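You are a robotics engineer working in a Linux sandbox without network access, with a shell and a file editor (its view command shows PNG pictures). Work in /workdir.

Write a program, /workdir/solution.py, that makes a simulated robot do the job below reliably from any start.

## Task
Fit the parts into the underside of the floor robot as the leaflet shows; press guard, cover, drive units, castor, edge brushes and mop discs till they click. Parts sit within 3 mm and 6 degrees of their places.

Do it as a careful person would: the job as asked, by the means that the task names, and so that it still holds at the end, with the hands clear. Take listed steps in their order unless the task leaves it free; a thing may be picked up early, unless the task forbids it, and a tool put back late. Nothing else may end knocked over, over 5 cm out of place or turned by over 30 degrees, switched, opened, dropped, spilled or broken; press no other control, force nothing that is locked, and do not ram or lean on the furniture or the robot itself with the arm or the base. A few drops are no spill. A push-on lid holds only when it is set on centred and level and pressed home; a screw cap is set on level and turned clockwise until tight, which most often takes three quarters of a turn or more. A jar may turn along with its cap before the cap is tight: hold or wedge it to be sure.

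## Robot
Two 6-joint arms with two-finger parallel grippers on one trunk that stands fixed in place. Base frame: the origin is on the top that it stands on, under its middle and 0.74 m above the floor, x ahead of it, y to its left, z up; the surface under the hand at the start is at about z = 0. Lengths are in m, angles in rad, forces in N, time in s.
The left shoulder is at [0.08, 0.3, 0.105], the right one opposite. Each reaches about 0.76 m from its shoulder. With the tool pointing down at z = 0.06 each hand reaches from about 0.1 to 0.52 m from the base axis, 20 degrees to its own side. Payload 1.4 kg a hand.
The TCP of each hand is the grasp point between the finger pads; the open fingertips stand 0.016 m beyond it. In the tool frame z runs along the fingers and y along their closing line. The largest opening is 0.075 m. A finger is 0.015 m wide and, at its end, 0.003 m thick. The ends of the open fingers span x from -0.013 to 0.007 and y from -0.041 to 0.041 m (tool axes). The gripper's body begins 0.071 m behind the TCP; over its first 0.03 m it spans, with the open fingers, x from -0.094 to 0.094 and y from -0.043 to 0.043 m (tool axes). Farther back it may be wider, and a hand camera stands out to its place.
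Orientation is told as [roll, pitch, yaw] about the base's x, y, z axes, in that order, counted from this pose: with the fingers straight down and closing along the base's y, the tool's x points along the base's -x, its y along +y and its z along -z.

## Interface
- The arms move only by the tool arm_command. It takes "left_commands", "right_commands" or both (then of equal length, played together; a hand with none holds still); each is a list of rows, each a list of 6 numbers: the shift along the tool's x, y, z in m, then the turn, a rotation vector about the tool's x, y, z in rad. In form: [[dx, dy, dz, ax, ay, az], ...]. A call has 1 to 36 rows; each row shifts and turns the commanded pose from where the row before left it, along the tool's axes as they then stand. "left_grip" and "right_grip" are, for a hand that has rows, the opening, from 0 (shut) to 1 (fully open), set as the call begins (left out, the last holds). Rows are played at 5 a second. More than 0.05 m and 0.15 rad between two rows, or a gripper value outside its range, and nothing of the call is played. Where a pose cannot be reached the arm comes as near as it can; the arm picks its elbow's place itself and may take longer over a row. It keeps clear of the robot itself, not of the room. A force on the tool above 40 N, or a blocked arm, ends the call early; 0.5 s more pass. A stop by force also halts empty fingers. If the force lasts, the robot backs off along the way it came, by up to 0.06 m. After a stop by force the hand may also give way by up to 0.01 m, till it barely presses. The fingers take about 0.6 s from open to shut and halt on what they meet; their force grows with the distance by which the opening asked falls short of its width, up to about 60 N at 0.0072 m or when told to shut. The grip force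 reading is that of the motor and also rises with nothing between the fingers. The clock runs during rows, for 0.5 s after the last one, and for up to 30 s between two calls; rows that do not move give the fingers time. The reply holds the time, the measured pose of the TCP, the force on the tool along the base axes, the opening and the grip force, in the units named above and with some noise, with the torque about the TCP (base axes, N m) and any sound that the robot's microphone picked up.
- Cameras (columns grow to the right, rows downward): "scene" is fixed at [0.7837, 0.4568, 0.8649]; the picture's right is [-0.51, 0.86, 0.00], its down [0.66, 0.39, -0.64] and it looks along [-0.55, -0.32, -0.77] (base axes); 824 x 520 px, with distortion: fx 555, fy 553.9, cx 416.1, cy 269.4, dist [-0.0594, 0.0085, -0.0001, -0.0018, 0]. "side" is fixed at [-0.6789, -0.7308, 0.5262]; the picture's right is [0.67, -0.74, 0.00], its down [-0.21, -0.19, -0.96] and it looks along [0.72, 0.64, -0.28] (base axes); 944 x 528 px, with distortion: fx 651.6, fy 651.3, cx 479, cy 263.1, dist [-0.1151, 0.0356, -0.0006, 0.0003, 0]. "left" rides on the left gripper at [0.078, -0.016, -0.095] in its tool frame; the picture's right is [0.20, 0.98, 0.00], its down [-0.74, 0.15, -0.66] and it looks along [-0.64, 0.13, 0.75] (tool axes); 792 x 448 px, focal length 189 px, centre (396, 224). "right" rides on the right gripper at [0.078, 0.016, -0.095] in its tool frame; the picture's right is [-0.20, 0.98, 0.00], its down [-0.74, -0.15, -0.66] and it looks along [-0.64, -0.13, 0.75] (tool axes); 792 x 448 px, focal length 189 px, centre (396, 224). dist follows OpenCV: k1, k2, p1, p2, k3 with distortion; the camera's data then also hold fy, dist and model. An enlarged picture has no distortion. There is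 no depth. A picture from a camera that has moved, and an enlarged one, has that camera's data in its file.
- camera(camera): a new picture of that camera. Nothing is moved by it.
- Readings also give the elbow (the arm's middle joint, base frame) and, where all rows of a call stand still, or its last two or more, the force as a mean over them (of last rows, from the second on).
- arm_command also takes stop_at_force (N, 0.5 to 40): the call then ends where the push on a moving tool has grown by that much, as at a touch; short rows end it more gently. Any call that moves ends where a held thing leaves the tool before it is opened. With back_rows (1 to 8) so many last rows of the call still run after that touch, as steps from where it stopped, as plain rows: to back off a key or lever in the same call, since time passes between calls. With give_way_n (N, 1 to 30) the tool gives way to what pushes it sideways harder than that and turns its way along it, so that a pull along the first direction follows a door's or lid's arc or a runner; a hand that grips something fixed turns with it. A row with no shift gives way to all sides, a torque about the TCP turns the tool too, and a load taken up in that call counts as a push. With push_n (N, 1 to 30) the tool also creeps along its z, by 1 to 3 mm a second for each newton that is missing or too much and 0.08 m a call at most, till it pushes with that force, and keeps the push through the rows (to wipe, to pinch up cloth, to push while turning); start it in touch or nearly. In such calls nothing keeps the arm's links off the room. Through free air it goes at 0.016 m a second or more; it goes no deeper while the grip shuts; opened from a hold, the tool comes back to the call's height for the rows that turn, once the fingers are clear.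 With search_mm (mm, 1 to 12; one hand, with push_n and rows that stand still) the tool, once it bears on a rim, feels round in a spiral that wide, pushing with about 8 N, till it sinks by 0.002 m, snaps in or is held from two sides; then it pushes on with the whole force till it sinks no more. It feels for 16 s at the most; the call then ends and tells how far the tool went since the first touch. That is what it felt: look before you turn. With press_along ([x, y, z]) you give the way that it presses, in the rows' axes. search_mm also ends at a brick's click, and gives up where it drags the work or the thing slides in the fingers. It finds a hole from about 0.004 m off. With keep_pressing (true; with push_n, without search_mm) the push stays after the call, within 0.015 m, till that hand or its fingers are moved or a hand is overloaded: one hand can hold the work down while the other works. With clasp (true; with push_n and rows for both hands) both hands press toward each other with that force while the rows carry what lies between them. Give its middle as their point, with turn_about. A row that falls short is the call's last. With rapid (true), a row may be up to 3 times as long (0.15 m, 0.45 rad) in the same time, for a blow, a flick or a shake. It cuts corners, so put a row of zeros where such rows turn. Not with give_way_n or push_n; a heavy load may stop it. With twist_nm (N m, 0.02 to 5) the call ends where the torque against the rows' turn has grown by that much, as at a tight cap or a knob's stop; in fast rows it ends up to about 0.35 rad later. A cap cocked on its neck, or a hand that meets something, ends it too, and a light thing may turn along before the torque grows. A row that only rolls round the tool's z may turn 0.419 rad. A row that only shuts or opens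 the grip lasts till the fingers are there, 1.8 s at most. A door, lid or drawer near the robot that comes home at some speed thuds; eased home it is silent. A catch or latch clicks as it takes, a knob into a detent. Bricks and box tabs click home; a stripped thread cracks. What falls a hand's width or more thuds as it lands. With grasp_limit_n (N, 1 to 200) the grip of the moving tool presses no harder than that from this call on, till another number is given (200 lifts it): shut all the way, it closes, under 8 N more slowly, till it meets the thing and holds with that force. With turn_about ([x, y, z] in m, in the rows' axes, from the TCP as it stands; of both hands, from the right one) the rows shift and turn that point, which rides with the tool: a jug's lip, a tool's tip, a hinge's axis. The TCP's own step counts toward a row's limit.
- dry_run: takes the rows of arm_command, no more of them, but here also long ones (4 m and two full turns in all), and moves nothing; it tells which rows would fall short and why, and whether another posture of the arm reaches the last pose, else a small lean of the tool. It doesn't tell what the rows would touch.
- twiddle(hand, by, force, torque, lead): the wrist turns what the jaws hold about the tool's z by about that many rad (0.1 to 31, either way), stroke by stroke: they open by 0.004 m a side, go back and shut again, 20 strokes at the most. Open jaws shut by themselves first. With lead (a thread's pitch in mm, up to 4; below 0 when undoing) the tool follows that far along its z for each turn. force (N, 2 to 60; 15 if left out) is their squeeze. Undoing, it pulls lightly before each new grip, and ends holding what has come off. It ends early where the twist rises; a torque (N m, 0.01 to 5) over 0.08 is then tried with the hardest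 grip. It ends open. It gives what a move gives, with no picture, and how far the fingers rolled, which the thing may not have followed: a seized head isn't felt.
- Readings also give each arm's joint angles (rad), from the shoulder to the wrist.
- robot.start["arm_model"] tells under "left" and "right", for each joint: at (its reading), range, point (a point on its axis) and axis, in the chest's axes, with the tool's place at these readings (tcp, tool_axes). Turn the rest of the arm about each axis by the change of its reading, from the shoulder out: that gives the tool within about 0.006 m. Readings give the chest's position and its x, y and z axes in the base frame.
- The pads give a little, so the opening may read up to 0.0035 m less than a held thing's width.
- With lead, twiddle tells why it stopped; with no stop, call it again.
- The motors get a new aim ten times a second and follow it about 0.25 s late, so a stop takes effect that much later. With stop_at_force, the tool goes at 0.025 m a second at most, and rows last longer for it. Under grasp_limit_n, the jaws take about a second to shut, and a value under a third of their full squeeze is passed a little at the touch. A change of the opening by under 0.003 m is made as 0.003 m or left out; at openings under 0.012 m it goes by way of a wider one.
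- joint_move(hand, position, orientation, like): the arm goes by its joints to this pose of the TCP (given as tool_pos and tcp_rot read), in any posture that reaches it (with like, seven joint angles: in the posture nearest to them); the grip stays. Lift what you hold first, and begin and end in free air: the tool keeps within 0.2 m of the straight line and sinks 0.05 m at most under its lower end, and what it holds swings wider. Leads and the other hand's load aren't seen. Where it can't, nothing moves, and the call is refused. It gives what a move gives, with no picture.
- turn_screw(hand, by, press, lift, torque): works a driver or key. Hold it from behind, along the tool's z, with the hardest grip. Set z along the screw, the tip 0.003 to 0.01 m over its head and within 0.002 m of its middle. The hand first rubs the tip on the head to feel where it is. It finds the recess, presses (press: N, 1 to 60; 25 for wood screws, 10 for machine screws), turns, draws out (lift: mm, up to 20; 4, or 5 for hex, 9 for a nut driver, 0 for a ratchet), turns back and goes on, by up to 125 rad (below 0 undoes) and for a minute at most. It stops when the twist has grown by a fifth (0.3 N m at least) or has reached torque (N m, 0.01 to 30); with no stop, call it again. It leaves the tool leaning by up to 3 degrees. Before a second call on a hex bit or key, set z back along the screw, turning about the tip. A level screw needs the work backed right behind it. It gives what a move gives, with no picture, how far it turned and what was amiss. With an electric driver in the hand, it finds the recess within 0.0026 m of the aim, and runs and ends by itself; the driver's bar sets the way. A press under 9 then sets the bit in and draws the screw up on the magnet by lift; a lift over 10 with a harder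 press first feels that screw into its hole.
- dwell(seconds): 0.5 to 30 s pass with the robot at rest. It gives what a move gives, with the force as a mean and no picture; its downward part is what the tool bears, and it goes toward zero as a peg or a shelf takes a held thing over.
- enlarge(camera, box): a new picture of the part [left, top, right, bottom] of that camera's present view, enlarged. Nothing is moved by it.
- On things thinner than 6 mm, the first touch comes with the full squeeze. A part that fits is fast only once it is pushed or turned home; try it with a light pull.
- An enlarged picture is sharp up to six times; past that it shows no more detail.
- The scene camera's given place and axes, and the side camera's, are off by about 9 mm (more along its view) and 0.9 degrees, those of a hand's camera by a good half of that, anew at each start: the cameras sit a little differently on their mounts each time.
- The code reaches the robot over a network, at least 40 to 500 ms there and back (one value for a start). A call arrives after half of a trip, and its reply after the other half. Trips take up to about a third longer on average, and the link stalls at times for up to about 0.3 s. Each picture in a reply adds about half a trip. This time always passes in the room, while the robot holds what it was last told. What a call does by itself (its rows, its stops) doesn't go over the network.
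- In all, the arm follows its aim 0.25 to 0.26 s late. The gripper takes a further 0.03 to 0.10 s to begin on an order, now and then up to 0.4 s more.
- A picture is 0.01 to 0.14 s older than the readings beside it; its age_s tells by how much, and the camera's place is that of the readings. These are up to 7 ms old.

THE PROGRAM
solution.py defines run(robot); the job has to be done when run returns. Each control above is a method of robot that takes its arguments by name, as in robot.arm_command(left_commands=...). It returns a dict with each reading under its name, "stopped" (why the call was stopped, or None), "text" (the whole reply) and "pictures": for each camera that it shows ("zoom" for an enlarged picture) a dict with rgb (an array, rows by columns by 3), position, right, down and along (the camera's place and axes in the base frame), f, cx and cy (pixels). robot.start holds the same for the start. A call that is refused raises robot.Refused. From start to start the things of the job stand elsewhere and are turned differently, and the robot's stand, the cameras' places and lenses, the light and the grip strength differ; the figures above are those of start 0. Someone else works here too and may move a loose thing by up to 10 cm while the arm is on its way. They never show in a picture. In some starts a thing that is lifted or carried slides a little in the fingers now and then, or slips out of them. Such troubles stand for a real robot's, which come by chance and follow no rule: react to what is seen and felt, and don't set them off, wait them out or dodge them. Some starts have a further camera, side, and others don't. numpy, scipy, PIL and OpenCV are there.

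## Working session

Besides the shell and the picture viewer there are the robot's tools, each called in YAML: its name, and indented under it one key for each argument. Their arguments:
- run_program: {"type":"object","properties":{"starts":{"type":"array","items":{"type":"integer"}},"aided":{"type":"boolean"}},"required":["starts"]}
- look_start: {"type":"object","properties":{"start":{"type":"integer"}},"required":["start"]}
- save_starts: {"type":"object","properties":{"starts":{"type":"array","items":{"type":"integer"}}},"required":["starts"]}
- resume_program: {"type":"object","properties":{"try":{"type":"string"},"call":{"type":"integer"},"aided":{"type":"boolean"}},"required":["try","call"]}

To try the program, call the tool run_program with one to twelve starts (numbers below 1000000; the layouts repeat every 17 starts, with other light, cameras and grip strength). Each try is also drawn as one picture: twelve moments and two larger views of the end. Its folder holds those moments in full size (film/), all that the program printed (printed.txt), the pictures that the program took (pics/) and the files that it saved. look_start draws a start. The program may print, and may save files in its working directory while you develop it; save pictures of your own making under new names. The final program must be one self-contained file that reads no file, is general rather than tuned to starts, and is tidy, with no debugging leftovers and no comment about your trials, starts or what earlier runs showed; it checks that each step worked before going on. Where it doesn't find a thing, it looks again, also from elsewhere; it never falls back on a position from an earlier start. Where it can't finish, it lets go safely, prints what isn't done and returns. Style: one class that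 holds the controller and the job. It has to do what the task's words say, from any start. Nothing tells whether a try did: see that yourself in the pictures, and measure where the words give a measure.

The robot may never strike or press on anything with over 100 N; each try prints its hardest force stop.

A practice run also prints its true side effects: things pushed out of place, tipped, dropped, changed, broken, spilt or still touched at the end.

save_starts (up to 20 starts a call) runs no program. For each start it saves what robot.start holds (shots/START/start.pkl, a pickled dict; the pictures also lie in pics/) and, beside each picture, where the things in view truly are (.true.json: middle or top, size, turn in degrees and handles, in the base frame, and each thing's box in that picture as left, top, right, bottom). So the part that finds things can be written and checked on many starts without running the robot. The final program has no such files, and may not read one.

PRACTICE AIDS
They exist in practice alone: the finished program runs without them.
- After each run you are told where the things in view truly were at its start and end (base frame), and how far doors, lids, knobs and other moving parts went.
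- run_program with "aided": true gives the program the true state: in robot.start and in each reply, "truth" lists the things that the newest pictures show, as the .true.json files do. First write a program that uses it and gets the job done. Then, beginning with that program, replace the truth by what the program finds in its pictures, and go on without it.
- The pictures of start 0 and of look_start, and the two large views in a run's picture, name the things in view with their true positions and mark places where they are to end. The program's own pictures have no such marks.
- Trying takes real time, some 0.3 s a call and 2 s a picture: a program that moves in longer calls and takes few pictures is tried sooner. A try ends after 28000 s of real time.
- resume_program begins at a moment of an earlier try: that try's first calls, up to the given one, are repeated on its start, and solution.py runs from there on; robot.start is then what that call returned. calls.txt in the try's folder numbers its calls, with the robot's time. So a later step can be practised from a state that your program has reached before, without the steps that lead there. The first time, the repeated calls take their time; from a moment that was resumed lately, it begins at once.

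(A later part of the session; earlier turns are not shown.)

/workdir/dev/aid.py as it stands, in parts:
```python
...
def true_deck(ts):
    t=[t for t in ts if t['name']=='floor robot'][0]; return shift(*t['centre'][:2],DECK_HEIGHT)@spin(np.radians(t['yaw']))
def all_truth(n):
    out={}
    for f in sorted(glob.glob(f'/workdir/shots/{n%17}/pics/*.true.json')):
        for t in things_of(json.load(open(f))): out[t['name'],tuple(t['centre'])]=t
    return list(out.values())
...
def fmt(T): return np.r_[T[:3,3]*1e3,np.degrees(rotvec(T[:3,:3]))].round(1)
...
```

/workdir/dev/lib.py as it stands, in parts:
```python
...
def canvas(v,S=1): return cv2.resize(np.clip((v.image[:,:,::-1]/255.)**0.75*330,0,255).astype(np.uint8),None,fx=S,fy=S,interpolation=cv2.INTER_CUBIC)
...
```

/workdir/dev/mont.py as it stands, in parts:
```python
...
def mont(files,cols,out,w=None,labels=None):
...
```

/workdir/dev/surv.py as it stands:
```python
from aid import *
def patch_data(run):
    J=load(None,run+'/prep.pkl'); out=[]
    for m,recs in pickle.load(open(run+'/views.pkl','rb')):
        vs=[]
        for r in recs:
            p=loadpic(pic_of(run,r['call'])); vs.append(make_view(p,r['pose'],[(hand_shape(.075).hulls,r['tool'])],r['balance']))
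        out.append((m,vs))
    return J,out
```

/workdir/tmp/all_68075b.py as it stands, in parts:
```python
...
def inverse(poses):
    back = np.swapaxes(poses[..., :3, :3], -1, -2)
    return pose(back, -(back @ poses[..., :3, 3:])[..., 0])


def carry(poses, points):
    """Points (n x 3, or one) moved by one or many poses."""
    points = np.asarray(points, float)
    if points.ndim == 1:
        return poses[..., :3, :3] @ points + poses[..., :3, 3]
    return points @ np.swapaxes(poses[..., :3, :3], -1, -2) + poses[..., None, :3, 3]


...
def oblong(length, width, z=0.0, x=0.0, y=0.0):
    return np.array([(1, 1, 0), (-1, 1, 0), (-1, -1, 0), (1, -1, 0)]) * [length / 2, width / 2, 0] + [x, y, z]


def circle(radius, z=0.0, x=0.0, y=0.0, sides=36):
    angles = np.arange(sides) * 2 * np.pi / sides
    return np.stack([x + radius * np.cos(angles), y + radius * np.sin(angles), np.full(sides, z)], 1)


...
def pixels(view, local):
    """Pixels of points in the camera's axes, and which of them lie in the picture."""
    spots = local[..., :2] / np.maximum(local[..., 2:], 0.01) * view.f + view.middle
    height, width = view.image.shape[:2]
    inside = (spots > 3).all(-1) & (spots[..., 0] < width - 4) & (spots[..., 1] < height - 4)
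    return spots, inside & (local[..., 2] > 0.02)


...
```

```bash
cd /workdir/dev; cat > t.py <<'E'
from surv import *
J,D=patch_data('/workdir/runs/021_start106'); W=J.deck@inverse(true_deck(all_truth(106))); ims=[]
print([a.errors[6:9]*1e3 for a in J.arms],fmt(W))
for m,vs in D:
    if m[0]<.2 and -.1<m[1]<.35:
        for v in vs:
            im=canvas(v)
            def pl(P,c): 
                l=carry(inverse(v.pose)@W,P)
                if l[:,2].min()>.02: cv2.polylines(im,[pixels(v,l)[0].astype(int)],True,c,1)
            pl(circle(.05),(0,255,0)); pl(circle(.04,.08),(0,255,255)); pl(circle(.025,.2),(0,0,255))
            for y in (.3,-.3): pl(oblong(.072,.2,.002,.06,y),(0,255,0)); pl(circle(.04,.02,.06,y),(0,255,255)); pl(circle(.04,.06,.06,y),(0,0,255))
            ims.append(im)
mont(ims,3,'/workdir/tmp/m1.png',640)
E
python t.py
```

```text
[array([-5.85,  0.7 ,  0.63]), array([ 6.45,  1.23, -5.14])] [ 7.2 -0.7  0.   0.   0.   0.4]
```

View /workdir/tmp/m1.png

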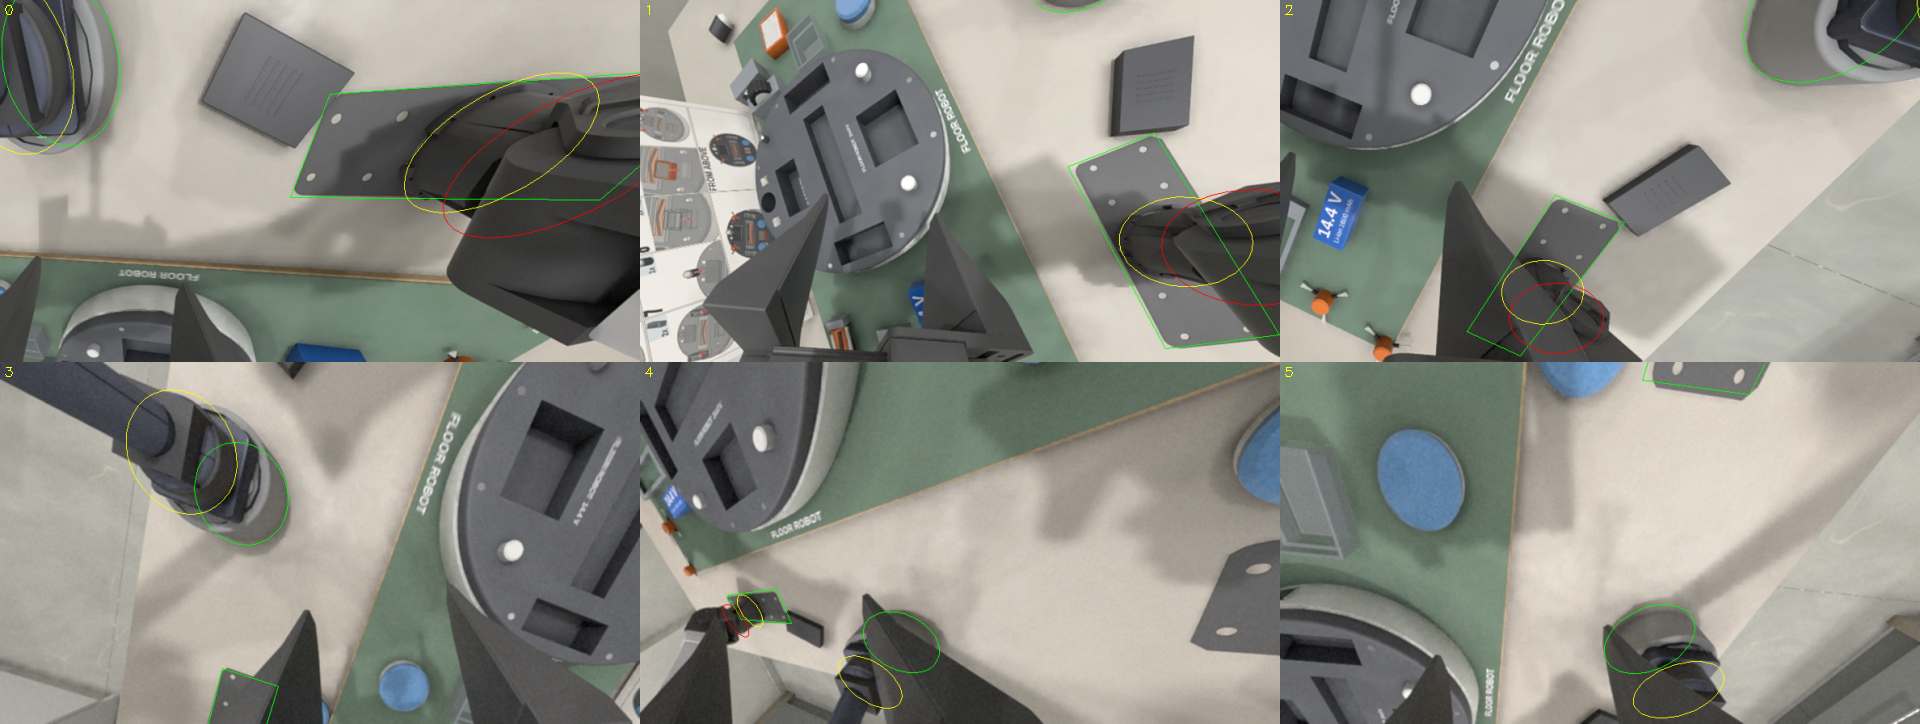

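```bash
cd /workdir; ls dev dev/src; wc -l dev/src/*; ps aux | grep -E "mem.txt|sleep" | head
```

```text
dev:
__pycache__
aid.py
ba_finger.py
ba_joint.py
ba_parts.py
ba_robot.py
ba_robot2.py
chk.py
ed.py
kin.py
kinerr.py
lib.py
mont.py
plantest.py
src
stub_full.py
surv.py
t.py
t2.py
truth.py
vis0.py

dev/src:
a_geom.py
b_shapes.py
c_models.py
d_vision.py
e_arm.py
f_parts.py
g_control.py
h_look.py
i_search.py
j_plan.py
k_job.py
  101 dev/src/a_geom.py
  144 dev/src/b_shapes.py
   97 dev/src/c_models.py
  235 dev/src/d_vision.py
  176 dev/src/e_arm.py
  125 dev/src/f_parts.py
  228 dev/src/g_control.py
  156 dev/src/h_look.py
  107 dev/src/i_search.py
   95 dev/src/j_plan.py
  268 dev/src/k_job.py
 1732 total
agent     4851  0.0  0.0   7696  3304 ?        S    07:11   0:00 sleep 10
agent     4864  0.0  0.0   4324  2648 ?        S    07:11   0:00 grep -E mem.txt|sleep
```

```bash
cd /workdir/dev/src; cat a_geom.py b_shapes.py c_models.py
```

```text
"""Fits thirteen parts into the underside of a floor robot, in the order of its leaflet.

Everything is located by fitting edge models to enlarged pictures. The hand cameras are
calibrated against the fingers and the floor robot, so that each pick and each insertion
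is steered by what one picture shows of both the part and its place.
"""
from contextlib import suppress
from itertools import product
from types import SimpleNamespace as Record

import cv2
import numpy as np
from scipy.optimize import least_squares
from scipy.spatial.transform import Rotation

MM = 0.001
X_AXIS, Y_AXIS, Z_AXIS = np.eye(3)
TOOL_DOWN = np.diag([-1.0, 1.0, -1.0])


# ---------------------------------------------------------------- poses

def norm(v):
    return np.sqrt(np.sum(np.square(v), axis=-1))


def unit(v):
    return v / (norm(v)[..., None] + 1e-12)


def cross(a, b):
    a, b = np.asarray(a), np.asarray(b)
    return a[..., [1, 2, 0]] * b[..., [2, 0, 1]] - a[..., [2, 0, 1]] * b[..., [1, 2, 0]]


def rot(vector):
    """Rotation matrices of one or many rotation vectors."""
    return Rotation.from_rotvec(vector).as_matrix()


def rotvec(matrix):
    return Rotation.from_matrix(matrix).as_rotvec()


def pose(rotation=np.eye(3), position=(0.0, 0.0, 0.0)):
    """One or many 4 x 4 poses."""
    rotation, position = np.asarray(rotation), np.asarray(position)
    out = np.zeros(np.broadcast_shapes(rotation.shape[:-2], position.shape[:-1]) + (4, 4))
    out[..., :3, :3], out[..., :3, 3], out[..., 3, 3] = rotation, position, 1.0
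    return out


def shift(x=0.0, y=0.0, z=0.0):
    return pose(position=(x, y, z))


def spin(angle, axis=Z_AXIS):
    return pose(rot(np.multiply.outer(angle, axis)))


def inverse(poses):
    back = np.swapaxes(poses[..., :3, :3], -1, -2)
    return pose(back, -(back @ poses[..., :3, 3:])[..., 0])


def carry(poses, points):
    """Points (n x 3, or one) moved by one or many poses."""
    points = np.asarray(points, float)
    if points.ndim == 1:
        return poses[..., :3, :3] @ points + poses[..., :3, 3]
    return points @ np.swapaxes(poses[..., :3, :3], -1, -2) + poses[..., None, :3, 3]


def nudge(poses, step, pivot=np.zeros(3)):
    """Poses shifted by step[:3] and turned by step[3:], along outer axes, about an own point."""
    step = np.asarray(step, float)
    turned = rot(step[..., 3:]) @ poses[..., :3, :3]
    return pose(turned, carry(poses, pivot) + step[..., :3] - turned @ pivot)


def gap(start, end, pivot=np.zeros(3)):
    """The step that nudges start into end."""
    turn = rotvec(end[..., :3, :3] @ np.swapaxes(start[..., :3, :3], -1, -2))
    return np.concatenate([carry(end, pivot) - carry(start, pivot), turn], axis=-1)


def between(start, end, count):
    """So many evenly spaced poses after start, the last being end."""
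    return nudge(start, np.outer(np.arange(1, count + 1) / count, gap(start, end)))


def swing(source, target):
    """The rotation vector of the shortest turn from one direction to another."""
    axis = cross(source, target)
    return unit(axis) * np.arctan2(norm(axis), np.sum(source * target, axis=-1))[..., None]


def framed(rotation, sigmas):
    """Information matrix of six standard deviations that are given along other axes."""
    axes = np.kron(np.eye(2), rotation)
    return axes @ np.diag(np.asarray(sigmas, float) ** -2) @ axes.T


# ---------------------------------------------------------------- shapes (built in mm, kept in m)

NONE, ORANGE, NAVY, SKY, GREY, SLATE, BLACK, WHITE, GREEN, CLEAR = range(10)


def spread(starts, ends, spacing):
    """Evenly spaced points on segments, and the segment of each."""
    counts = np.maximum(1, np.round(norm(ends - starts) / spacing)).astype(int)
    which = np.repeat(np.arange(len(counts)), counts)
    share = np.concatenate([(np.arange(n) + 0.7) / (n + 0.4) for n in counts])
    return starts[which] + share[:, None] * (ends - starts)[which], which


def wire(corners, facing=Z_AXIS, step=0, closed=True, spacing=3.0):
    """Edges drawn on a surface. step: 1 if the inside is darker, -1 if it is lighter."""
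    corners = np.asarray(corners, float)
    starts, ends = (corners, np.roll(corners, -1, 0)) if closed else (corners[:-1], corners[1:])
    points, which = spread(starts, ends, spacing)
    count = len(points)
    return dict(points=points * MM, tangents=unit(ends - starts)[which],
                normals=np.tile(facing, (count, 2, 1)), paints=np.full((count, 2), NONE),
                crease=np.ones(count, bool), bevel=np.zeros(count), step=np.full(count, step))


def patch(points, paint, facing=Z_AXIS):
    """Surface points of a known colour."""
    points = np.asarray(points, float).reshape(-1, 3)
    return dict(skin=points * MM, skin_normals=np.broadcast_to(facing, points.shape),
                skin_paints=np.full(len(points), paint))


def solid(rings, paints, bevel=0.0, spacing=3.0, edges=True, opaque=True):
    """A convex body over rings of corners. paints: of its bottom, each band and its top."""
    rings = np.asarray(rings, float)
    levels, sides = rings.shape[:2]
    paints = np.broadcast_to(paints, levels + 1)
    ahead = np.roll(rings, -1, 1)
    bands = unit(cross(ahead[1:] - rings[:-1], rings[1:] - ahead[:-1]))
    up = unit(cross(rings[0], ahead[0]).sum(0))
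    faces = np.concatenate([np.tile(-up, (1, sides, 1)), bands, np.tile(up, (1, sides, 1))])
    colours = np.repeat(paints[:, None], sides, 1)
    starts = np.concatenate([rings, rings[:-1]]).reshape(-1, 3)
    ends = np.concatenate([ahead, rings[1:]]).reshape(-1, 3)
    normals = np.stack([np.concatenate([faces[1:], np.roll(bands, 1, 1)]),
                        np.concatenate([faces[:-1], bands])], 2).reshape(-1, 2, 3)
    pairs = np.stack([np.concatenate([colours[1:], colours[1:-1]]),
                      np.concatenate([colours[:-1], colours[1:-1]])], 2).reshape(-1, 2)
    crease = (np.sum(normals[:, 0] * normals[:, 1], 1) < 0.85) | (pairs[:, 0] != pairs[:, 1])
    points, which = spread(starts, ends, spacing)
    planes = np.concatenate([[-up], bands.reshape(-1, 3), [up]])
    through = np.concatenate([rings[:1, 0], rings[:-1].reshape(-1, 3), rings[-1:, 0]])
    piece = dict(corners=rings.reshape(-1, 3) * MM)
    if opaque:
        piece["hull"] = planes, np.sum(planes * through, 1) * MM, piece["corners"]
    if edges:
        piece.update(points=(points - bevel * normals[which].sum(1)) * MM,
                     tangents=unit(ends - starts)[which], normals=normals[which],
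                     paints=pairs[which], crease=crease[which],
                     bevel=np.full(len(which), bevel * MM), step=np.zeros(len(which), int))
    hubs = np.repeat(rings.mean(1)[:, None], sides, 1)
    lower, upper = np.concatenate([hubs[:1], rings]), np.concatenate([rings, hubs[-1:]])
    shares = (0.15, 0.38, 0.62, 0.85) if sides == 4 else (0.3, 0.7)
    skin = np.stack([(1 - a) * strip + a * np.roll(strip, -1, 1)
                     for b in shares for strip in [(1 - b) * lower + b * upper]
                     for a in (shares if sides == 4 else (0.5,))])
    wide = (norm(upper - lower) > 3.0) & (colours != NONE)
    wide &= (np.arange(sides) % max(1, sides // 16) == 0)
    piece.update(skin=skin[:, wide].reshape(-1, 3) * MM,
                 skin_normals=np.tile(faces[wide], (len(skin), 1)),
                 skin_paints=np.tile(colours[wide], len(skin)))
    return piece


def oblong(length, width, z=0.0, x=0.0, y=0.0):
    return np.array([(1, 1, 0), (-1, 1, 0), (-1, -1, 0), (1, -1, 0)]) * [length / 2, width / 2, 0] + [x, y, z]


def circle(radius, z=0.0, x=0.0, y=0.0, sides=36):
    angles = np.arange(sides) * 2 * np.pi / sides
    return np.stack([x + radius * np.cos(angles), y + radius * np.sin(angles), np.full(sides, z)], 1)


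def block(length, width, low, high, paints, x=0.0, y=0.0, **options):
    return solid([oblong(length, width, z, x, y) for z in (low, high)], paints, **options)


def lathe(profile, paints, x=0.0, y=0.0, sides=36, place=np.eye(4), **options):
    """A turned body from (radius, height) pairs; place (in mm) sets its axis."""
    return solid([carry(place, circle(r, z, x, y, sides)) for r, z in profile], paints, **options)


def shape(*pieces):
    """One model out of solids, wires and patches."""
    empty = {**wire(oblong(1, 1)), **patch(np.zeros(3), NONE), "corners": np.zeros((0, 3))}
    model = Record(**{key: np.concatenate([value[:0]] + [p[key] for p in pieces if key in p])
                      for key, value in empty.items()})
    model.hulls = [p["hull"] for p in pieces if "hull" in p]
    owners = np.where(["hull" in p for p in pieces], np.cumsum(["hull" in p for p in pieces]) - 1, -1)
    model.owners = np.repeat(owners, [len(p.get("points", ())) for p in pieces])
    cloud = np.concatenate([model.corners, model.points])
    model.low, model.high = cloud.min(0), cloud.max(0)
    model.centre = (model.low + model.high) / 2
    model.radius = norm(cloud - model.centre).max()
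    return model


def hidden(points, eye, hulls, place=np.eye(4), owners=-1):
    """Which points a viewer at eye cannot see because of convex bodies that stand at place."""
    back = inverse(place)
    points, eye = carry(back, points), carry(back, eye)
    out = np.zeros(len(points), bool)
    sight = unit(eye - points)
    for number, (planes, offsets, corners) in enumerate(hulls):
        middle = corners.mean(0)
        near = norm(cross(middle - points, sight)) < norm(corners - middle).max()
        near = np.flatnonzero(near & (owners != number))
        if len(near):
            room = offsets - 0.25 * MM - points[near] @ planes.T
            rate = sight[near] @ planes.T
            reach = room / np.where(np.abs(rate) < 1e-9, 1e-9, rate)
            enter = np.where(rate <= -1e-9, reach, 0.0).max(1)
            leave = np.where(rate > -1e-9, reach, np.inf).min(1)
            out[near] |= enter < np.minimum(leave, norm(eye - points[near]))
    return out


def outline(model, eye):
    """The model's edge points that show from eye, with the colour on either side."""
    sight = eye - model.points
    front = np.einsum("nkj,nj->nk", model.normals, sight) > 0
    rim = front[:, 0] ^ front[:, 1]
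    index = np.flatnonzero(rim | (model.crease & front[:, 0]))
    rim, bisector = rim[index], unit(model.normals[index].sum(1))
    outward = unit(cross(model.tangents[index], sight[index]))
    outward *= np.sign(np.sum(outward * bisector, 1))[:, None]
    points = model.points[index] + model.bevel[index, None] * np.where(rim[:, None], outward, bisector)
    paints = np.where(front[index], model.paints[index], NONE)
    weight = np.where(~rim & (model.bevel[index] > 0), 0.3, 1.0)
    keep = ~hidden(points, eye, model.hulls, owners=model.owners[index])
    return Record(points=points[keep], tangents=model.tangents[index][keep], paints=paints[keep],
                  weight=weight[keep], step=model.step[index][keep], rim=rim[keep],
                  outward=outward[keep], index=index[keep])


# ---------------------------------------------------------------- the things of the job

ALONG_X, LEANING = spin(np.pi / 2, Y_AXIS), spin(np.radians(66), X_AXIS)
DECK_HEIGHT, BOARD_HEIGHT, BOARD_HALF = 74 * MM, 12 * MM, np.array([0.39, 0.16])
POCKETS = {"battery": [(71.65, 37.7, 0, 68)], "roller": [(148.7, 33.75, 0, -2)],
           "dust box": [(66.9, 52.95, 0, -80)], "drive unit": [(29.65, 71.6, x, -4) for x in (108, -108)]}


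def deck_shape():
    """The floor robot's underside; x runs along the roller bay and y toward the castor."""
    pieces = [wire(oblong(length, width, 0, x, y), step=1)
              for pockets in POCKETS.values() for length, width, x, y in pockets]
    pieces.append(wire(circle(14.78, 0, 0, 116), step=1))
    for side in (1, -1):
        pieces += [wire(circle(2.9, 0.1, side * 127 * np.cos(a), 127 * np.sin(a), 10), step=-1)
                   for a in np.radians([64, 22, -25, -75])]
        pieces += [wire(oblong(12.15, 14.1, 0.1, side * 32, 111), step=-1),
                   lathe([(7.6, 0), (7.6, 9.7)], [NONE, WHITE, WHITE], side * 69, -82, 16),
                   lathe([(5.0, 0), (5.0, 9.4)], NONE, side * 84, 83, 10)]
    return shape(*pieces, lathe([(136.55, -18.8), (136.55, -1.05), (135.85, -0.05)],
                                [WHITE, NONE, NONE, NONE], sides=96, spacing=9),
                 patch([circle(r, sides=24) for r in (45, 90, 115, 130)], SLATE),
                 patch(circle(152, -62, sides=48), GREEN))


def disc_shape():
    return shape(wire(circle(136, sides=72), step=1), patch([circle(r, sides=24) for r in (45, 90, 115, 128)], SLATE))


def board_shape():
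    return shape(wire(oblong(774, 314, 12), spacing=8),
                 patch([oblong(x, y, 12) for x in (400, 560, 750) for y in (60, 180, 295)], GREEN))


def leaflet_shape():
    """The leaning sheet; its foot runs along x and it leans toward y."""
    return shape(solid([carry(LEANING, oblong(420, 290, z, y=145)) for z in (-2, 0)], WHITE, spacing=10))


def roller_shape(vanes=True):
    pieces = [block(12, 32.55, 0, 21.9, GREY, x=x, bevel=1.5, spacing=2.0) for x in (67.9, -67.9)]
    core = [(11.8, -62), (11.8, 62)] if vanes else [(13.5, x) for x in (-62, -31, 0, 31, 62)]
    pieces.append(lathe(core, [NONE] + [ORANGE] * (len(core) - 1) + [NONE], sides=16,
                        place=shift(z=16.2) @ ALONG_X, edges=not vanes))
    for number, half in product(range(-2, 3), (-1, 1)) if vanes else ():
        stations = np.sort(half * np.linspace(0, 59.1, 4))
        angles = np.radians(54.6 + 60 * number - 33.8 * np.abs(stations) / 59.1)
        rings = [carry(shift(z=16.2) @ spin(-a, X_AXIS) @ ALONG_X, oblong(4.3, 3.2, x, x=-13))
                 for x, a in zip(stations, angles)]
        pieces.append(solid(rings, BLACK if number % 2 else WHITE, spacing=10, opaque=False))
    return shape(*pieces)


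def frame_shape(outer, inner, height, paint, bevel, inside=NONE):
    """A body whose top is a rim around an opening."""
    body = block(*outer, 0, height, [NONE, paint, NONE], bevel=bevel)
    rim = wire(oblong(*np.add(outer, inner) / 2, height), spacing=10)["points"] / MM
    middle = [oblong(*np.multiply(inner, share), height - 1) for share in (0.25, 0.5, 0.75)]
    return shape(body, wire(oblong(*inner, height)), patch(rim, paint),
                 *([patch(middle, inside)] if inside else []))


def drive_shape():
    axle = shift(z=29) @ ALONG_X
    hubs = [piece for side in (1, -1) for piece in (
        wire(carry(axle, circle(15.1, side * 9.1)), side * X_AXIS),
        patch([(side * 9.1, y, 38) for y in (-8, -3, 3, 8)], WHITE, side * X_AXIS),
        patch([(side * 9.1, 19 * np.sin(a), 29 + 19 * np.cos(a)) for a in np.linspace(-1.1, 1.1, 7)],
              BLACK, side * X_AXIS))]
    return shape(block(28.8, 70.7, 0, 33.8, GREY, bevel=1.3), *hubs,
                 lathe([(23.5, -9), (23.5, 9)], [NONE, BLACK, NONE], place=axle, edges=False))


def castor_shape():
    return shape(lathe([(12.9, 0), (14.3, 1.4), (14.3, 32.9), (13.3, 33.9)], BLACK),
                 lathe([(11.5, 33.9), (10.8, 39), (8.4, 43), (4, 45.8)], WHITE))


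def brush_shape():
    return shape(lathe([(12.1, 0), (12.1, 20.1), (10.05, 22.1)], ORANGE, spacing=2.0))


def mop_shape():
    return shape(lathe([(28.1, 0.5), (28.6, 11.9), (28.6, 17.9), (25.6, 20.9)], [WHITE, WHITE, SKY, SKY, SKY]))


def hand_shape(opening):
    """What the hand's own camera sees of the fingers and their rail, a little oversize."""
    def section(side, z, back, thickness):
        return oblong(6.5 - back, thickness + 2.5, z, (6.5 + back) / 2, side * (opening / MM + thickness) / 2)

    stations = [(-100, -75, 27), (-48, -64, 27), (-12, -30, 8.5), (17.5, -5, 2.5)]
    return shape(block(100, 130, -110, -60, BLACK, x=-44), *(
        solid([section(side, *station) for station in part], BLACK, edges=False)
        for side in (1, -1) for part in (stations[:3], stations[2:])))
```

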